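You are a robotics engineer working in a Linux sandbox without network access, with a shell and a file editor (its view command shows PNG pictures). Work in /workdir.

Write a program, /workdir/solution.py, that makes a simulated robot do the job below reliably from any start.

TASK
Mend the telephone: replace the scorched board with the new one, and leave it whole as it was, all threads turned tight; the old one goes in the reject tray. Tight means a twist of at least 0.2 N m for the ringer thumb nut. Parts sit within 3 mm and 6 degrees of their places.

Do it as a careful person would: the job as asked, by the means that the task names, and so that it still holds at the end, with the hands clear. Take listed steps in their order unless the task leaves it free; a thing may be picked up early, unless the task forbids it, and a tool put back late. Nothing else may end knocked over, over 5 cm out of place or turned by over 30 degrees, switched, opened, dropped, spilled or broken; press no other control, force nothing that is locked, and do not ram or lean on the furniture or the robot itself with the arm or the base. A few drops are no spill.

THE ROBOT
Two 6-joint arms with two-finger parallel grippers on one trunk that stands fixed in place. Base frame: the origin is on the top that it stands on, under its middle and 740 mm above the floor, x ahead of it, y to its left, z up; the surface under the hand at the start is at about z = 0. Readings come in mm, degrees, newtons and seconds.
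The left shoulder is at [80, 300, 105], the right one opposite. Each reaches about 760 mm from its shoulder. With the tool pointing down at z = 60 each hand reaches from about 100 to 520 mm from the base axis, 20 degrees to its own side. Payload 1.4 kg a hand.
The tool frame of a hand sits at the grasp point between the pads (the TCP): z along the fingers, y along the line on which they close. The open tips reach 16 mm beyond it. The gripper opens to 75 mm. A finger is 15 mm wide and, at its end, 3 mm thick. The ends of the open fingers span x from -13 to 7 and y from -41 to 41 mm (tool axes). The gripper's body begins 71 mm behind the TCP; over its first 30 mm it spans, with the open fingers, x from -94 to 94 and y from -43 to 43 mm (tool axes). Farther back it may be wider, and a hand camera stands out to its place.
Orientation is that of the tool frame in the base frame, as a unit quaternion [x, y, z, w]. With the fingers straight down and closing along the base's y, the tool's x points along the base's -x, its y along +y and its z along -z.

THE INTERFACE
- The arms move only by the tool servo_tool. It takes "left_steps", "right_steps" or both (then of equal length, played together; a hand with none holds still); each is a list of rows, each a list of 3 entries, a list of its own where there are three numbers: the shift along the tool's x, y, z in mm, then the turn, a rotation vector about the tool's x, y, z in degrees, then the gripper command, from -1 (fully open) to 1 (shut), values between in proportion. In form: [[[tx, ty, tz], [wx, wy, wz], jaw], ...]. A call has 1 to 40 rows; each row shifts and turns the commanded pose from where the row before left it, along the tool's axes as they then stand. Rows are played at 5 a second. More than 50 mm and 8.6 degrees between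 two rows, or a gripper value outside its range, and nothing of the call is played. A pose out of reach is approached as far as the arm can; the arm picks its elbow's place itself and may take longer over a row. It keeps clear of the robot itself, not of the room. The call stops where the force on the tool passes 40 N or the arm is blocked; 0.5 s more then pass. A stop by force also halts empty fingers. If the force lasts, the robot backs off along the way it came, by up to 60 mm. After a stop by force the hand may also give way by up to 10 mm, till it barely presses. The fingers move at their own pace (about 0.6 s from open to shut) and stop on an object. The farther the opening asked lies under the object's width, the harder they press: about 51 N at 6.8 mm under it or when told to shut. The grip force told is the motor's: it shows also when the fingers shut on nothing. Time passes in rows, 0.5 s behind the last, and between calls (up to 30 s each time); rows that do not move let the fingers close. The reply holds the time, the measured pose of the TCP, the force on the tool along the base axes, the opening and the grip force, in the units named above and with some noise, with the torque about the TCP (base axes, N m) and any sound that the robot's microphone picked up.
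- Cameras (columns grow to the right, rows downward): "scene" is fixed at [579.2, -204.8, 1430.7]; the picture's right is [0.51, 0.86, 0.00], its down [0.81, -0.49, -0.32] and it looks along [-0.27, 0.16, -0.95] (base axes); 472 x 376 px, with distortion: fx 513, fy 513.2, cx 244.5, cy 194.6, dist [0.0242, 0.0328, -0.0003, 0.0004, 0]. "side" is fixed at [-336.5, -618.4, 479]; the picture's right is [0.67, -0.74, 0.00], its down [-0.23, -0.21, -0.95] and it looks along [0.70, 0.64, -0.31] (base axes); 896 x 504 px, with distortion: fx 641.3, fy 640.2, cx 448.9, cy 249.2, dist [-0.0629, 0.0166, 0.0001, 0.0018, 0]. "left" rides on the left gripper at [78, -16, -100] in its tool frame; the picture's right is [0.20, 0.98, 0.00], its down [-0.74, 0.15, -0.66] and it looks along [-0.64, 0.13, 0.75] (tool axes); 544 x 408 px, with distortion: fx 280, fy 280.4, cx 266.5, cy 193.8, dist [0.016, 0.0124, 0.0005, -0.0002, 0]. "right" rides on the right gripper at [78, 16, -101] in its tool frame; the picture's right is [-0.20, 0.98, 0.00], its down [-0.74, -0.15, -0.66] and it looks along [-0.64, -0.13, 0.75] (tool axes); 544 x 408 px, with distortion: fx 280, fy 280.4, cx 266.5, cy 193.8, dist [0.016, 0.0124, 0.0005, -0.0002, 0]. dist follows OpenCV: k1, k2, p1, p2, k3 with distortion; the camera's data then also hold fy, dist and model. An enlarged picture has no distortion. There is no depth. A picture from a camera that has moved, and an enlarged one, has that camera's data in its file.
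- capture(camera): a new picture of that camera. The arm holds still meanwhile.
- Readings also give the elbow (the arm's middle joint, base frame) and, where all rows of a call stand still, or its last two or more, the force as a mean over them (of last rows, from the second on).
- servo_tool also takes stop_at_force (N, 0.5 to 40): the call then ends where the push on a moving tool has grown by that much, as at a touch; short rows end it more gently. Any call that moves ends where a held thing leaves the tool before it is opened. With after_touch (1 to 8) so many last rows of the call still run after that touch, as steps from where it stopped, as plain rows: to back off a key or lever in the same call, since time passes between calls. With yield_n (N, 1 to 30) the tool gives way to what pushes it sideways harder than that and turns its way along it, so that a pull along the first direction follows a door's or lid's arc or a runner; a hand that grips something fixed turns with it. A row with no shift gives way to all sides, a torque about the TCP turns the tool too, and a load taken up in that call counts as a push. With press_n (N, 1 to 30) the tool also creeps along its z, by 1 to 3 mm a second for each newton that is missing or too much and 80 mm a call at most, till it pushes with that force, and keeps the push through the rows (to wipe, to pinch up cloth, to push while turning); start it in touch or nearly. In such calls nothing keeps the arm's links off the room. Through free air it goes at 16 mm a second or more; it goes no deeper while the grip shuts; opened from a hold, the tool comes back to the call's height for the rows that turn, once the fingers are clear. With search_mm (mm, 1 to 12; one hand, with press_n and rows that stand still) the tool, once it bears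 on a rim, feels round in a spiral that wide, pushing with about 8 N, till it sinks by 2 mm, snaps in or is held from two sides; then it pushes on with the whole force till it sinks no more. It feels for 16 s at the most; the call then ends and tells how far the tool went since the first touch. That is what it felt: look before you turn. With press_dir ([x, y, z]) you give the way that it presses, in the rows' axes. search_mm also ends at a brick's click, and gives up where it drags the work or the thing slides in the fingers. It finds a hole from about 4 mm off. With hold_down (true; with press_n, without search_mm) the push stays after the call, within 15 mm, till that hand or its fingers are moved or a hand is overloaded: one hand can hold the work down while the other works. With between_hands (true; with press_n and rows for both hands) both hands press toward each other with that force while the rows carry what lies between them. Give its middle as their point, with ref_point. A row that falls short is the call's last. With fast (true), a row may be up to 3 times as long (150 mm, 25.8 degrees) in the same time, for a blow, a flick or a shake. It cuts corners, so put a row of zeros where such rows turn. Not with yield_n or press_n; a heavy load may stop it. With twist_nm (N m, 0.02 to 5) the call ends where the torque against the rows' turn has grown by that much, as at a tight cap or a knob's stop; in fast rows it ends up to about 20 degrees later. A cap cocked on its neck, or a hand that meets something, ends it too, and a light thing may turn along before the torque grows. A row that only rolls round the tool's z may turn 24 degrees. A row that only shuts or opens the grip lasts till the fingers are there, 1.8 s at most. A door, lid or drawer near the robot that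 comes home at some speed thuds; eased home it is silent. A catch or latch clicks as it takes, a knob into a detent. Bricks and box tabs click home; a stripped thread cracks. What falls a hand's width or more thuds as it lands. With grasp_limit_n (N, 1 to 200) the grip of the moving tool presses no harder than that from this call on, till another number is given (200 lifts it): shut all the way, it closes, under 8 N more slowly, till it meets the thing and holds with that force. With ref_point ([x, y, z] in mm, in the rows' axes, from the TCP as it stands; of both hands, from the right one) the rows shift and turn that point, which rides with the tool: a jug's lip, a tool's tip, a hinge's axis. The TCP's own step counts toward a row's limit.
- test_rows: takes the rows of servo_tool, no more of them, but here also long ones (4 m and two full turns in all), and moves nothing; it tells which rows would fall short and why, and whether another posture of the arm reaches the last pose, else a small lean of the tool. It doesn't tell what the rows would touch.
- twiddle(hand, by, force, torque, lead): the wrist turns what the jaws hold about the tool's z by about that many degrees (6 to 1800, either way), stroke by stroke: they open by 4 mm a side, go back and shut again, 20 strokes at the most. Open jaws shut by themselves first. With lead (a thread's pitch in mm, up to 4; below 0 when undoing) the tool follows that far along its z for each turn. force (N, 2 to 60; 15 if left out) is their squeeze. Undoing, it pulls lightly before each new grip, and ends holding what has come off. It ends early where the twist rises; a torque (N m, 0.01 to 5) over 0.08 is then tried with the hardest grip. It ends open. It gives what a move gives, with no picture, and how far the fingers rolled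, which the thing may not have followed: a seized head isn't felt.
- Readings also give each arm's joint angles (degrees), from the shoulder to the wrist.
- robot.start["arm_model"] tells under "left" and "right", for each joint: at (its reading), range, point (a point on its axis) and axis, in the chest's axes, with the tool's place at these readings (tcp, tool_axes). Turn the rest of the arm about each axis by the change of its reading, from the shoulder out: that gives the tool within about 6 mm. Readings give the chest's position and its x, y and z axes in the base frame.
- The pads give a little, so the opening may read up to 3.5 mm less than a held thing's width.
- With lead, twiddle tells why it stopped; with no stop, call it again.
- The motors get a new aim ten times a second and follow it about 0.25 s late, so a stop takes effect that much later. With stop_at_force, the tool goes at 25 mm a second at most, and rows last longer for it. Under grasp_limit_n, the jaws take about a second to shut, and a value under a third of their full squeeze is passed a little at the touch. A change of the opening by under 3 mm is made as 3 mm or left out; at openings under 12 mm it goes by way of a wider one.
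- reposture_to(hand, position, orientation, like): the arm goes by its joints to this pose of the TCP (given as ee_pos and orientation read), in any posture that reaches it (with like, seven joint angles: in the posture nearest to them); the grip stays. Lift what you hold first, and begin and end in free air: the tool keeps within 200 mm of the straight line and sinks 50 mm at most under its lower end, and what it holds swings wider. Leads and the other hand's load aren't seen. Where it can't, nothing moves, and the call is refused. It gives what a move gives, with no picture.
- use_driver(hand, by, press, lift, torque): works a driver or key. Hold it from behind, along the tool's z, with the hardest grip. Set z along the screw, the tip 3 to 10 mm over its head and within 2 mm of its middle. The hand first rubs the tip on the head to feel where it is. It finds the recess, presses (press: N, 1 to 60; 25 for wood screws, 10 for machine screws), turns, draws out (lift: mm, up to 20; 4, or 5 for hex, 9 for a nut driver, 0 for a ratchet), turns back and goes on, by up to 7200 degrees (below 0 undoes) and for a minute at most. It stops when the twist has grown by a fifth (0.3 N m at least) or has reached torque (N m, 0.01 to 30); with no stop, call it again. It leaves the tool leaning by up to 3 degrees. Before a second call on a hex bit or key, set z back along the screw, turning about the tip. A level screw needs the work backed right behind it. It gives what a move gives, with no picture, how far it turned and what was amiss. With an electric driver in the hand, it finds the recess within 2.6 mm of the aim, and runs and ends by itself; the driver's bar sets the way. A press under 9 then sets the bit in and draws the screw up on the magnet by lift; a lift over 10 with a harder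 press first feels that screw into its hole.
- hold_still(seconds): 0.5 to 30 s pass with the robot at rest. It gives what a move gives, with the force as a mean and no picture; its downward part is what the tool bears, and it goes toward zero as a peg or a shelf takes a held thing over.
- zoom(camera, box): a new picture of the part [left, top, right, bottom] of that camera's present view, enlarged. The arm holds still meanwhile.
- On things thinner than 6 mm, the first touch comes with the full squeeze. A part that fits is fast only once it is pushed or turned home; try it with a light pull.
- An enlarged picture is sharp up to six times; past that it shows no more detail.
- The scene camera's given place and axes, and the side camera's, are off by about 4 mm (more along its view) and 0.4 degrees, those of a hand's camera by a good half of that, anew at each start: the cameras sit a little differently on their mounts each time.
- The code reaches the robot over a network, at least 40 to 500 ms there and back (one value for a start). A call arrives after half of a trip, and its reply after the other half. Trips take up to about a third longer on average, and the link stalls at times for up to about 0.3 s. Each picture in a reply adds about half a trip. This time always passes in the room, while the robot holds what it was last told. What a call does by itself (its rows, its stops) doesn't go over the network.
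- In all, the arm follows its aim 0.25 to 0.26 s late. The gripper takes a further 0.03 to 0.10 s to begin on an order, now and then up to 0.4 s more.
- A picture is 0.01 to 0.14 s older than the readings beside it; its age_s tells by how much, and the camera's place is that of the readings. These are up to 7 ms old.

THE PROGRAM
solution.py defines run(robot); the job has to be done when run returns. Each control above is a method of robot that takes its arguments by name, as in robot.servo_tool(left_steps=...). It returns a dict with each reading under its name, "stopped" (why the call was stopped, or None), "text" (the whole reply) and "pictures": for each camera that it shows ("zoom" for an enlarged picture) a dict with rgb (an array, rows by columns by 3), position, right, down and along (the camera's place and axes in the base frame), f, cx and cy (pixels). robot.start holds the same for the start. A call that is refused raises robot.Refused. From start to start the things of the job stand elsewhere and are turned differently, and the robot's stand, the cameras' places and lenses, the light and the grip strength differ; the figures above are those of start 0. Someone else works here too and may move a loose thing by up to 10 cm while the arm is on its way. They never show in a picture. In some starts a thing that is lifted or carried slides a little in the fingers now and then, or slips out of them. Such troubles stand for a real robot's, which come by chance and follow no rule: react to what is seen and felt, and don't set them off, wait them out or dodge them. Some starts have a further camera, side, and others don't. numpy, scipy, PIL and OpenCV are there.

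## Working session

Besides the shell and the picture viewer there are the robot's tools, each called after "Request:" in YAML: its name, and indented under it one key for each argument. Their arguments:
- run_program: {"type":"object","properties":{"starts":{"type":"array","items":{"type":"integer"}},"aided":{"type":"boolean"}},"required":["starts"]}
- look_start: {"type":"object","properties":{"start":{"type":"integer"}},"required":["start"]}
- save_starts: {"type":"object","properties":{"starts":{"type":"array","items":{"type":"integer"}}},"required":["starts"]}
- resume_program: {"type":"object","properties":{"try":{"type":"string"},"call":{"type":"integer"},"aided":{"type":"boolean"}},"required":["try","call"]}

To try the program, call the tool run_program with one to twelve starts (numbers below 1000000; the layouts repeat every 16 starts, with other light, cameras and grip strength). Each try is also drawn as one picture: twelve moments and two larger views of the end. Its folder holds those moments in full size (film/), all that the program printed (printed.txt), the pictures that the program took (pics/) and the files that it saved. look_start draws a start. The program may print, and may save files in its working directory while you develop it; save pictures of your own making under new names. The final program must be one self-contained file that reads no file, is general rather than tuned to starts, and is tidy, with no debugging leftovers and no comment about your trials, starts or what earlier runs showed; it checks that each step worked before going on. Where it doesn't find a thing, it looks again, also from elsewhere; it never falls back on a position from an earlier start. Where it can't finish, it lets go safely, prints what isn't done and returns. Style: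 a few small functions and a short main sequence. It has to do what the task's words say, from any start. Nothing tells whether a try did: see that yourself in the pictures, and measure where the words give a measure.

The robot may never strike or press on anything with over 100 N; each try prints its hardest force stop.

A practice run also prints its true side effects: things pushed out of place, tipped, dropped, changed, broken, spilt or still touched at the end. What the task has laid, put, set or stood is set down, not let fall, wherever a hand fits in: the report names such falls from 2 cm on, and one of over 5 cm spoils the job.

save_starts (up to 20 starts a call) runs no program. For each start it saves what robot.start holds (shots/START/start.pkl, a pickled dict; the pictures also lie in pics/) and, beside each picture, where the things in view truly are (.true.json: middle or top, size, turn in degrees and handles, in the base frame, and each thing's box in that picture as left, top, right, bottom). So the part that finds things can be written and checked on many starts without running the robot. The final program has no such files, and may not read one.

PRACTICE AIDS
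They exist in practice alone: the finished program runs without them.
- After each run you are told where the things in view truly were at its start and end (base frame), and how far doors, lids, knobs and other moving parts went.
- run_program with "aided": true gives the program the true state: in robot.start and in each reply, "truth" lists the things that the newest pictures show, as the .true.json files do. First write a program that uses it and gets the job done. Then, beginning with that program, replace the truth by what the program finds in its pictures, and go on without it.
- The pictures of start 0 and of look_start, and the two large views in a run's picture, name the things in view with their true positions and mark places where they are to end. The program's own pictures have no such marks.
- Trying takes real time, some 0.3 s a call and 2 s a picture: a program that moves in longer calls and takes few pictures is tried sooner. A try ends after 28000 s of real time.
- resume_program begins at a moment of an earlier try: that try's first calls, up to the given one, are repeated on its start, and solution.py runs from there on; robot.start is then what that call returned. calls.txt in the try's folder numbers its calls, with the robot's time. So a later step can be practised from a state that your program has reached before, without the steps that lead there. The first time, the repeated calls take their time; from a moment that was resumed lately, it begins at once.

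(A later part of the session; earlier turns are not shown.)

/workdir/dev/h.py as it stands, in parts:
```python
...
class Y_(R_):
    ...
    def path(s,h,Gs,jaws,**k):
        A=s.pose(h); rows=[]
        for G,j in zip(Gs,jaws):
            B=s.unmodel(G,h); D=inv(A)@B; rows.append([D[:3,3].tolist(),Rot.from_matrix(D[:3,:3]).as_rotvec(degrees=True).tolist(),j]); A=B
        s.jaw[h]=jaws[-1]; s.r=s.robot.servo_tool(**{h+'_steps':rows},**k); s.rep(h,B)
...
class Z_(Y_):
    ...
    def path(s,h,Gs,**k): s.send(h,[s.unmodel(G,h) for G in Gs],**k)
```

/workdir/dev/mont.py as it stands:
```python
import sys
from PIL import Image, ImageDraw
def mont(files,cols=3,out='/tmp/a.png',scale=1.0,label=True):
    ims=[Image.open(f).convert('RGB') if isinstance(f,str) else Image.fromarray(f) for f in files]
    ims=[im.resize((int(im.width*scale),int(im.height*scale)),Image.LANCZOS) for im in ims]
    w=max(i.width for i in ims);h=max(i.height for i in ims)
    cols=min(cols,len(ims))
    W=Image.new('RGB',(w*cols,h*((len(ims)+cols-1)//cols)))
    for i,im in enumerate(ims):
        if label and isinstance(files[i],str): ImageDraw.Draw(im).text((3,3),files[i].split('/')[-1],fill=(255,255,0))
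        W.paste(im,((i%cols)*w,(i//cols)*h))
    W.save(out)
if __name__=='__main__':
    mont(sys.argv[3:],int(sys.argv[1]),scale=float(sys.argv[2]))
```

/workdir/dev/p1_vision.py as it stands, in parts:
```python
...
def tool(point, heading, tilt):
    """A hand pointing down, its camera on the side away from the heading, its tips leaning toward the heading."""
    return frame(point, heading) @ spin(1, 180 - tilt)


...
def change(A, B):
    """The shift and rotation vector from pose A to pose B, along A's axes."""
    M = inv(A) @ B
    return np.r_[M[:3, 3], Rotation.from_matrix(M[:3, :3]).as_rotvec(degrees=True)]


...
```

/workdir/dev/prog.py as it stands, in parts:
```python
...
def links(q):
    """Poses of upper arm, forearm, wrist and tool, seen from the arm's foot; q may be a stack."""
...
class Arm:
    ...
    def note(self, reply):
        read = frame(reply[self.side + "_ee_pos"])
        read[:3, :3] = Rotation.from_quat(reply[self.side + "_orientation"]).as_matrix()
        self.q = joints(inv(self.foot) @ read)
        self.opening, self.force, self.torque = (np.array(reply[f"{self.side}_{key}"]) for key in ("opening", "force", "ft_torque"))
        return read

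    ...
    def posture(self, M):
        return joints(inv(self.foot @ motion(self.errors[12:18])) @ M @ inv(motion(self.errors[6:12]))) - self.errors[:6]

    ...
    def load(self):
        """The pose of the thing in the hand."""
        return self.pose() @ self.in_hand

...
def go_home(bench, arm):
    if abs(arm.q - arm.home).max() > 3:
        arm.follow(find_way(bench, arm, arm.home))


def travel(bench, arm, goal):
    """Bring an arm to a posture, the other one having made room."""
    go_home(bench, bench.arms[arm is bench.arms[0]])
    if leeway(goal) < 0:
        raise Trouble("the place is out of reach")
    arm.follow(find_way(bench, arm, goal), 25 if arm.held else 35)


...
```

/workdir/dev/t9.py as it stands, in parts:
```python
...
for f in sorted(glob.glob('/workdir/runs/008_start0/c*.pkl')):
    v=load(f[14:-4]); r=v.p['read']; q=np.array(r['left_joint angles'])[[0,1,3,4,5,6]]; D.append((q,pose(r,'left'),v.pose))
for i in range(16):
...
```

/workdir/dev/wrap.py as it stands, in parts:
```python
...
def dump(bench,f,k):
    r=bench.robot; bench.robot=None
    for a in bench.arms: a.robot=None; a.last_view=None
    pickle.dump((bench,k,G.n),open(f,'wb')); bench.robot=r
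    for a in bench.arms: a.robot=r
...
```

View /tmp/a.png

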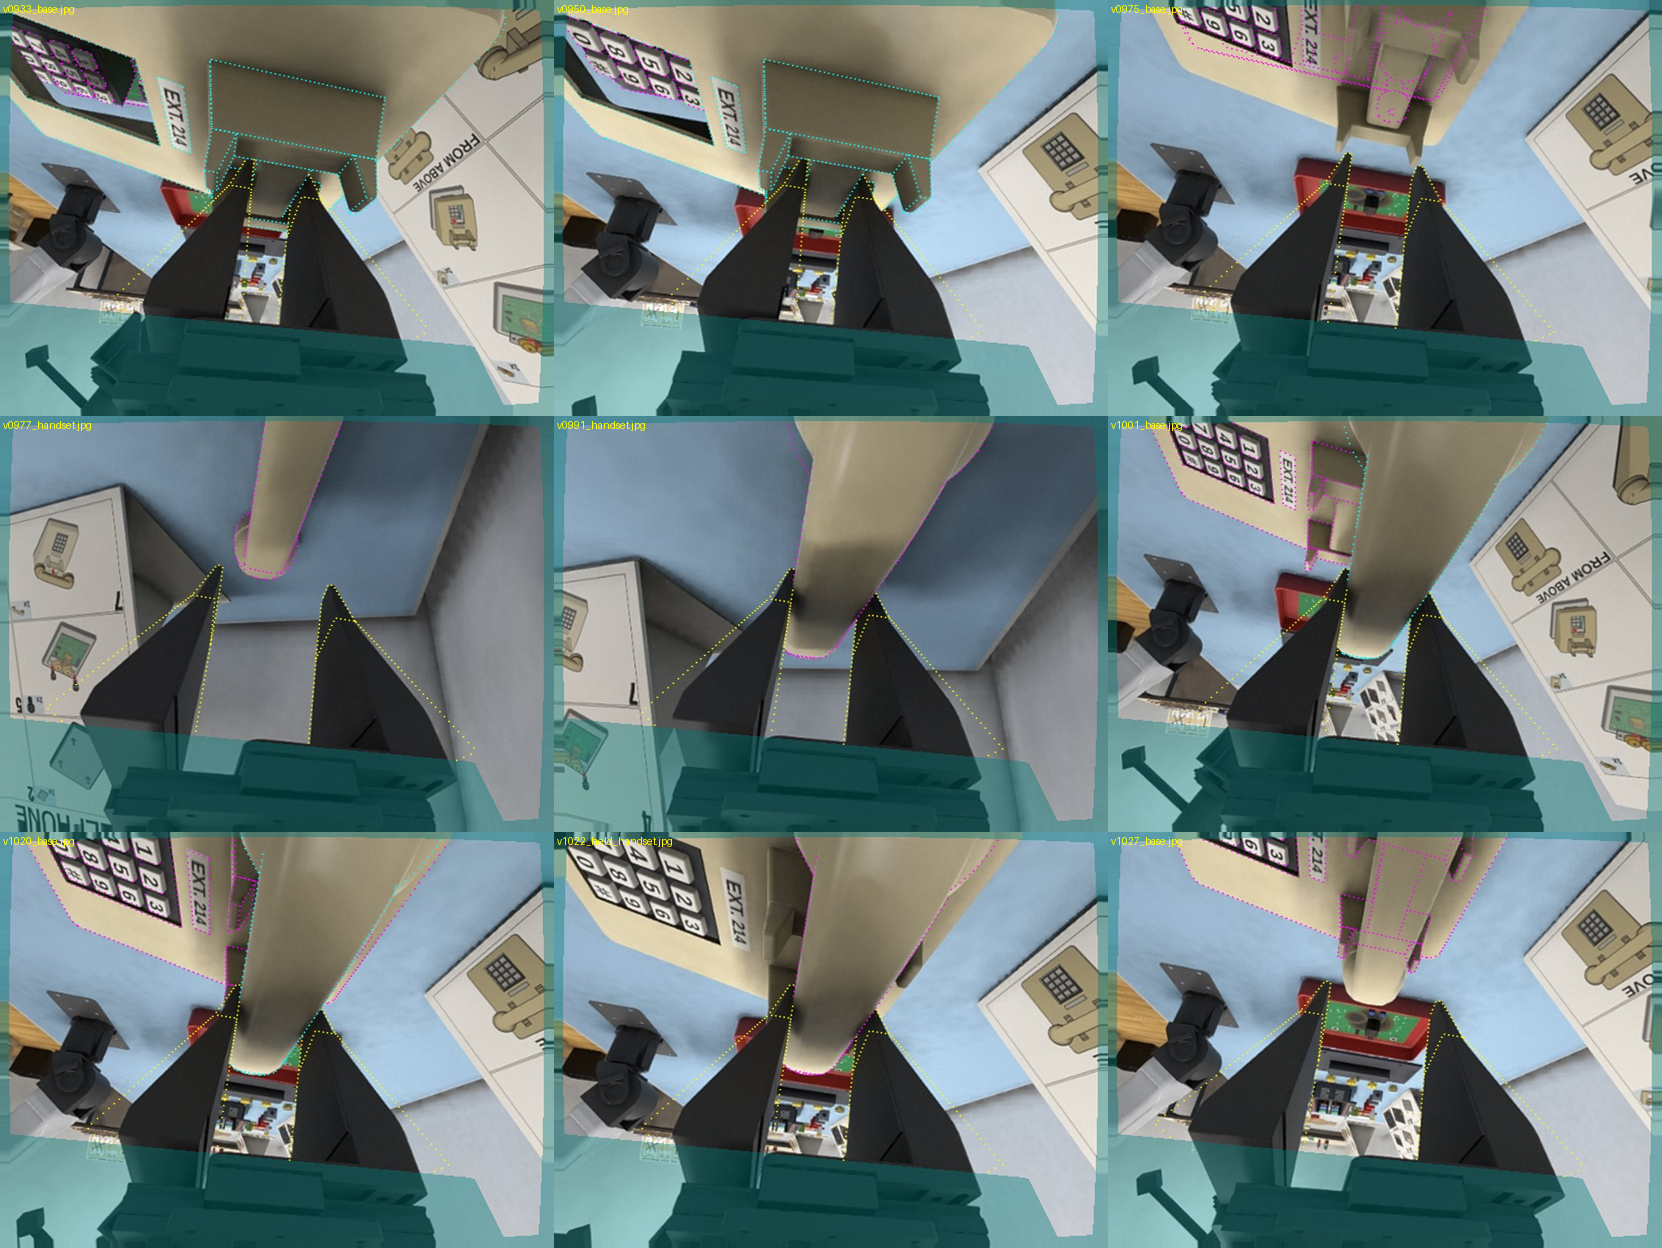

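```bash
cd /workdir/dev; python3 - <<'E'
from dv import *
m=pickle.load(open('../runs/030_start0/moves.pkl','rb'))
prev=None
for x in m:
    if 936<x[0]<=964 or 1015<x[0]<=1021:
        if prev is not None: print(x[0],'daim',x[2]-prev[2],'dq',x[3]-prev[3],'aim-q',x[2]-x[3])
    prev=x
E
```

```text
937 daim [ 0.05  0.88  0.61 -0.64  0.4   0.52] dq [ 0.08  0.22  1.07 -1.06  0.26  0.06] aim-q [ 0.38  0.29 -0.75  0.24 -0.66  1.11]
938 daim [ 0.    0.16 -0.65  0.69 -0.42  0.26] dq [-0.04  0.37 -0.22  0.36  0.05  0.37] aim-q [ 0.42  0.07 -1.18  0.57 -1.14  1.  ]
939 daim [ 0.   -0.71 -0.23  0.07 -0.2  -0.31] dq [-0.02 -0.15 -0.17  0.   -0.29 -0.01] aim-q [ 0.44 -0.49 -1.24  0.63 -1.05  0.7 ]
940 daim [-0.   -0.07 -0.06  0.07  0.38 -0.1 ] dq [ 0.02 -0.23 -0.03  0.14 -0.   -0.08] aim-q [ 0.42 -0.32 -1.28  0.56 -0.67  0.68]
941 daim [-0.    0.67  0.   -0.33  0.1  -0.  ] dq [ 0.12 -0.01  0.02 -0.14 -0.03 -0.15] aim-q [ 0.3   0.35 -1.3   0.37 -0.54  0.82]
942 daim [-0.32  0.17 -0.06  0.33  0.13  0.33] dq [-0.16  0.37 -0.29  0.4   0.19  0.34] aim-q [ 0.14  0.16 -1.07  0.3  -0.6   0.81]
944 daim [-0.   -0.74  0.41 -0.47 -0.45 -0.34] dq [ 0.12 -0.01  0.01 -0.2  -0.18 -0.  ] aim-q [ 0.01 -0.58 -0.67  0.02 -0.87  0.47]
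945 daim [-0.15 -0.23  0.2   0.    0.   -0.14] dq [-0.16 -0.16 -0.04  0.06 -0.   -0.02] aim-q [ 0.02 -0.65 -0.42 -0.04 -0.86  0.35]
946 daim [ 0.   -0.07  0.24 -0.08  0.   -0.12] dq [-0.05 -0.35  0.26 -0.16 -0.03 -0.09] aim-q [ 0.07 -0.37 -0.44  0.05 -0.84  0.33]
947 daim [ 0.26  0.78  0.    0.35 -0.    0.  ] dq [ 0.25  0.21  0.21  0.16 -0.01 -0.31] aim-q [ 0.07  0.2  -0.65  0.23 -0.83  0.64]
948 daim [-0.4   0.07 -0.43 -0.33  0.33  0.49] dq [-0.22  0.39 -0.32  0.06  0.02  0.3 ] aim-q [-0.11 -0.12 -0.76 -0.17 -0.51  0.82]
949 daim [ 0.   -0.82  0.29 -0.14  0.    0.  ] dq [-0.13 -0.65  0.53 -0.73 -0.03 -0.03] aim-q [ 0.03 -0.29 -0.99  0.43 -0.48  0.85]
951 daim [ 0.36  0.72 -0.49  0.74 -0.    0.13] dq [ 0.17  0.23 -0.4   0.85  0.35 -0.02] aim-q [ 0.21  0.19 -1.08  0.32 -0.84  1.  ]
952 daim [-0.   -0.    0.31 -0.63 -0.65  0.15] dq [-0.14  0.28 -0.07 -0.1  -0.46  0.33] aim-q [ 0.35 -0.09 -0.7  -0.21 -1.03  0.82]
953 daim [ 0.13 -0.8   0.18 -0.27  0.36 -0.38] dq [ 0.04 -0.5   0.4  -0.82  0.21 -0.34] aim-q [ 0.44 -0.39 -0.93  0.35 -0.88  0.79]
954 daim [ 0.09  0.7  -0.43  0.82 -0.4   0.36] dq [-0.05  0.13 -0.1   0.41 -0.4   0.16] aim-q [ 0.58  0.18 -1.26  0.76 -0.88  0.99]
955 daim [ 0.13  0.07 -0.13  0.15  0.55  0.  ] dq [ 0.33 -0.02 -0.02  0.44  0.23  0.25] aim-q [ 0.39  0.27 -1.37  0.47 -0.56  0.74]
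956 daim [-0.39  0.09 -0.11 -0.55  0.   -0.44] dq [-0.36  0.34 -0.62 -0.08  0.02 -0.42] aim-q [ 0.35  0.01 -0.86  0.01 -0.59  0.71]
958 daim [-0.   -0.65  0.53  0.    0.17 -0.  ] dq [ 0.02 -0.18  0.2  -0.24  0.46 -0.23] aim-q [ 0.33 -0.45 -0.54  0.25 -0.87  0.94]
959 daim [-0.   -0.    0.13  0.47 -0.56  0.44] dq [ 0.13 -0.09  0.15  0.58 -0.52  0.35] aim-q [ 0.2  -0.36 -0.56  0.14 -0.92  1.03]
960 daim [-0.12  0.63  0.   -0.63  0.52 -0.31] dq [-0.21 -0.02  0.16 -0.73  0.28 -0.2 ] aim-q [ 0.29  0.29 -0.72  0.24 -0.68  0.91]
961 daim [ 0.29  0.15 -0.38  0.62  0.    0.28] dq [ 0.    0.47 -0.34  0.72  0.13  0.23] aim-q [ 0.58 -0.03 -0.77  0.15 -0.81  0.95]
962 daim [ 0.09 -0.82  0.35 -0.61 -0.45 -0.35] dq [ 0.24 -0.31  0.18 -0.54 -0.33 -0.39] aim-q [ 0.43 -0.53 -0.59  0.07 -0.93  1.  ]
963 daim [-0.35 -0.    0.    0.44  0.44  0.44] dq [-0.21 -0.3   0.18  0.32  0.35  0.43] aim-q [ 0.29 -0.23 -0.77  0.19 -0.84  1.  ]
964 daim [ 0.    1.25  5.17 -6.25 -0.45 -0.45] dq [ 0.05  0.5   3.33 -4.08 -0.01 -0.24] aim-q [ 0.23  0.52  1.07 -1.97 -1.28  0.79]
1017 daim [ 0.    0.   -0.51  0.45 -0.39 -0.06] dq [-0.06 -0.04 -0.08 -0.02 -0.01 -0.08] aim-q [ 0.22  0.05 -1.65  0.43 -0.79  0.62]
1018 daim [-0.   -0.   -0.23  0.21 -0.1  -0.  ] dq [-0.08  0.02 -0.28  0.13 -0.03 -0.02] aim-q [ 0.3   0.03 -1.59  0.51 -0.86  0.65]
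1019 daim [ 0.33 -0.    0.26  0.08 -0.07  0.  ] dq [ 0.26  0.13 -0.17  0.27 -0.32  0.03] aim-q [ 0.36 -0.1  -1.17  0.32 -0.61  0.62]
1021 daim [-0.31 -0.07  6.04 -6.31  0.53 -0.03] dq [-0.17 -0.47  4.75 -5.55  0.13 -0.21] aim-q [ 0.23  0.31  0.12 -0.44 -0.21  0.8 ]
```

```bash
cd /workdir; cat > solution.py <<'E'
import sys; sys.path.insert(0,'/workdir/dev')
from dv import *
def run(robot):
    b,k,n=pickle.load(open('/workdir/runs/029_start0/state13.pkl','rb')); b.robot=robot
    for a in b.arms: a.robot=robot
    a=b.arms[0]; go_home(b,b.arms[1]); travel(b,a,a.posture(tool((300,250,170),0,15))); out=[]
    q0=a.q.copy(); rng=np.random.default_rng(0); off=np.zeros(6)
    for k in range(26):
        off=rng.choice([-1,1],6)*rng.uniform(0,1,6)*(0.5 if k%3 else 1.5)
        aim=a.foot@links(q0+off)[-1]; row=change(a.aim,aim); a.aim=aim; tr=[]
        r=robot.servo_tool(left_steps=[[row[:3].tolist(),row[3:].tolist(),0.]]); a.note(r); tr.append((r['time'],a.q,np.array(r['left_joint angles'])))
        for _ in range(5):
            r=robot.hold_still(seconds=0.5); a.note(r); tr.append((r['time'],a.q,np.array(r['left_joint angles'])))
        out.append((q0+off,tr))
    pickle.dump(out,open('creep.pkl','wb'))
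E
```

```text
(no output)
```

Request:
resume_program:
  try: "runs/029_start0"
  call: 916

```text
start 0: the program ran to its end; ended at 1843 s after 158 calls; force stops 0; side effects: none; picture: runs/031_start0/film.png
truly, at the start (base frame, mm): telephone base middle [270.0, 72.0, 16.0], turned -91.0 degrees; new board middle [262.0, 423.0, 20.0], turned -88.0 degrees; telephone keypad middle [220.0, 73.0, 41.0], turned -91.0 degrees; telephone handset middle [322.0, 71.0, 95.0], turned -91.0 degrees; telephone housing middle [270.0, 72.0, 62.0], turned -91.0 degrees; reject tray top [345.0, -250.0, 4.0], turned -90.0 degrees; reject tray middle [345.0, -250.0, 16.0], turned -90.0 degrees; leaflet middle [576.0, 180.0, 133.0], turned -87.0 degrees; antistatic pad middle [262.0, 422.0, 4.0], turned -91.0 degrees; closure cover middle [365.0, -505.0, 22.0], turned 0.0 degrees; cover thumb nut middle [359.0, -640.0, 8.0], turned 90.0 degrees; tray thumb nut middle [485.0, -640.0, 8.0], turned 90.0 degrees; cover thumb nut middle [297.0, -640.0, 8.0], turned 90.0 degrees; cover thumb nut middle [235.0, -640.0, 8.0], turned 90.0 degrees
truly, at the end (base frame, mm): telephone base middle [268.0, 74.0, 16.0], turned -90.0 degrees; new board middle [272.0, 74.0, 30.0], turned -90.0 degrees; bell ringer middle [330.0, 75.0, 31.0], turned -89.0 degrees; telephone keypad middle [219.0, 75.0, 41.0], turned -90.0 degrees; telephone handset middle [474.0, 513.0, 24.0], turned -26.0 degrees; ringer thumb nut middle [331.0, 126.0, 40.0], turned 17.0 degrees; ringer thumb nut middle [332.0, 22.0, 40.0], turned 14.0 degrees; telephone housing middle [344.0, 261.0, 50.0], turned -78.0 degrees; scorched board middle [346.0, -251.0, 16.0], turned -90.0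 degrees; reject tray top [345.0, -250.0, 4.0], turned -90.0 degrees; antistatic pad middle [262.0, 422.0, 4.0], turned -91.0 degrees; reject tray middle [345.0, -250.0, 16.0], turned -90.0 degrees; leaflet middle [576.0, 180.0, 133.0], turned -87.0 degrees; closure cover middle [365.0, -505.0, 22.0], turned 0.0 degrees; cover thumb nut middle [235.0, -640.0, 8.0], turned 90.0 degrees; cover thumb nut middle [297.0, -640.0, 8.0], turned 90.0 degrees
```

```bash
cd /workdir/dev; cat > t22.py <<'E'
from dv import *
import matplotlib; matplotlib.use('Agg'); import matplotlib.pyplot as plt
o=pickle.load(open('../runs/031_start0/creep.pkl','rb')); f,ax=plt.subplots(6,1,figsize=(14,11))
for j in range(6):
    for aim,tr in o[:20]:
        t=[x[0] for x in tr]; ax[j].plot(t,[x[1][j] for x in tr],'b.-'); ax[j].plot([t[0]-.7,t[-1]],[aim[j]]*2,'r')
plt.tight_layout(); plt.savefig('/tmp/a.png',dpi=90)
E
python3 t22.py
```

```text
Traceback (most recent call last):
  File "/workdir/dev/t22.py", line 2, in <module>
    import matplotlib; matplotlib.use('Agg'); import matplotlib.pyplot as plt
    ^^^^^^^^^^^^^^^^^
ModuleNotFoundError: No module named 'matplotlib'
```

View /tmp/a.png

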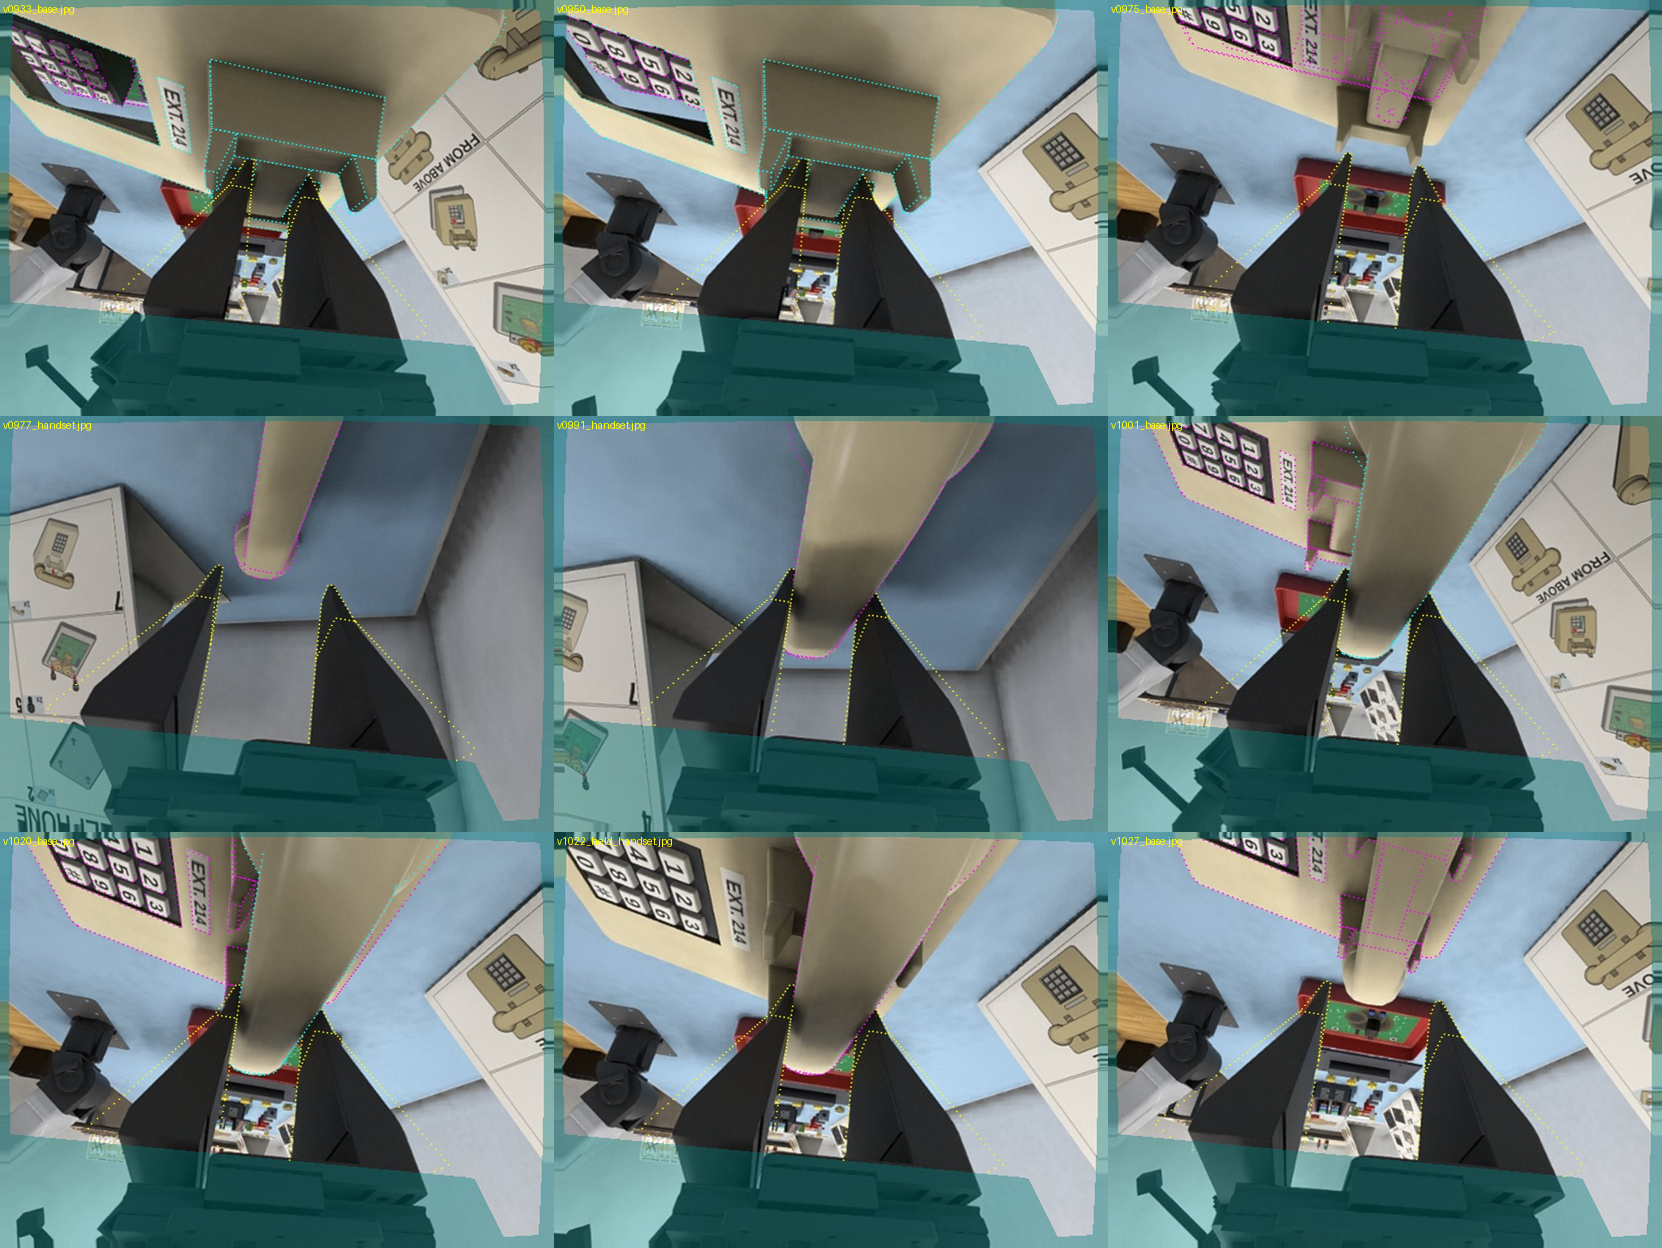

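```bash
cd /workdir/dev; cat > t22.py <<'E'
from dv import *
o=pickle.load(open('../runs/031_start0/creep.pkl','rb'))
A=np.array([a for a,t in o]); Q=np.array([[x[1] for x in t] for a,t in o])
print('creep rms after first',(Q[:,1:]-Q[:,:-1]).std(0).round(3).tolist())
for j in (0,1,2,3,4):
    pre=(A[1:,j]-Q[:-1,-1,j]); post=A[1:,j]-Q[1:,-1,j]; k=np.argsort(pre)
    print(j,'pre ',pre[k]); print(j,'post',post[k])
E
python3 t22.py
```

```text
creep rms after first [[0.063, 0.055, 0.037, 0.023, 0.071, 0.067], [0.015, 0.026, 0.026, 0.024, 0.021, 0.024], [0.009, 0.01, 0.021, 0.014, 0.002, 0.029], [0.008, 0.029, 0.027, 0.026, 0.006, 0.008], [0.01, 0.007, 0.013, 0.01, 0.002, 0.025]]
0 pre  [-0.71 -0.52 -0.37 -0.23 -0.21 -0.15 -0.04  0.02  0.06  0.12  0.17  0.17  0.28  0.38  0.49  0.52  0.62  0.73  0.78  1.17  1.38  1.55  1.64  1.77  2.01]
0 post [0.16 0.14 0.28 0.33 0.37 0.33 0.25 0.26 0.4  0.34 0.17 0.45 0.54 0.27 0.58 0.46 0.65 0.66 0.73 0.28 0.95 0.69 0.44 0.86 0.68]
1 pre  [-1.03 -0.39 -0.3  -0.16 -0.06  0.16  0.19  0.25  0.26  0.28  0.42  0.55  0.79  0.95  0.99  0.99  1.02  1.09  1.1   1.29  1.3   1.48  1.51  2.05  2.06]
1 post [0.65 0.46 0.63 0.64 0.78 0.29 0.29 0.4  0.48 0.56 0.49 0.82 0.77 0.52 0.82 1.02 0.95 0.66 0.84 0.68 1.03 1.03 0.78 0.98 1.15]
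2 pre  [-2.43 -1.98 -1.91 -1.47 -1.19 -1.14 -1.09 -1.05 -1.01 -1.   -0.89 -0.89 -0.76 -0.6  -0.59 -0.58 -0.46 -0.44 -0.34 -0.33 -0.3   0.37  0.61  0.9   0.97]
2 post [-1.05 -0.65 -1.02 -0.94 -1.01 -0.9  -0.67 -0.79 -0.88 -1.06 -0.84 -0.48 -0.7  -0.48 -0.54 -0.64 -0.49 -0.46 -0.45 -0.55 -0.66 -0.25 -0.28 -0.54 -0.21]
3 pre  [-1.83 -1.19 -0.94 -0.77 -0.76 -0.72 -0.69 -0.63 -0.58 -0.57 -0.54 -0.54 -0.34 -0.3  -0.28 -0.1   0.33  0.69  0.86  0.9   0.91  1.04  1.05  1.06  1.13]
3 post [-0.38 -0.37 -0.24 -0.5  -0.28 -0.49 -0.16 -0.53 -0.08 -0.22 -0.25 -0.3  -0.26 -0.11 -0.18 -0.1   0.16  0.12  0.02  0.06  0.32  0.14 -0.03  0.12  0.1 ]
4 pre  [-1.39 -1.24 -1.1  -1.02 -1.01 -0.93 -0.81 -0.69 -0.68 -0.56 -0.55 -0.44 -0.42 -0.42 -0.35 -0.33 -0.21 -0.03  0.11  0.29  0.31  0.42  0.47  1.06  1.19]
4 post [-0.45 -0.69 -0.47 -0.32 -0.79 -0.39 -0.56 -0.61 -0.37 -0.44 -0.45 -0.41 -0.39 -0.5  -0.19 -0.35 -0.18 -0.16 -0.27 -0.42 -0.4  -0.07  0.03 -0.19 -0.15]
```

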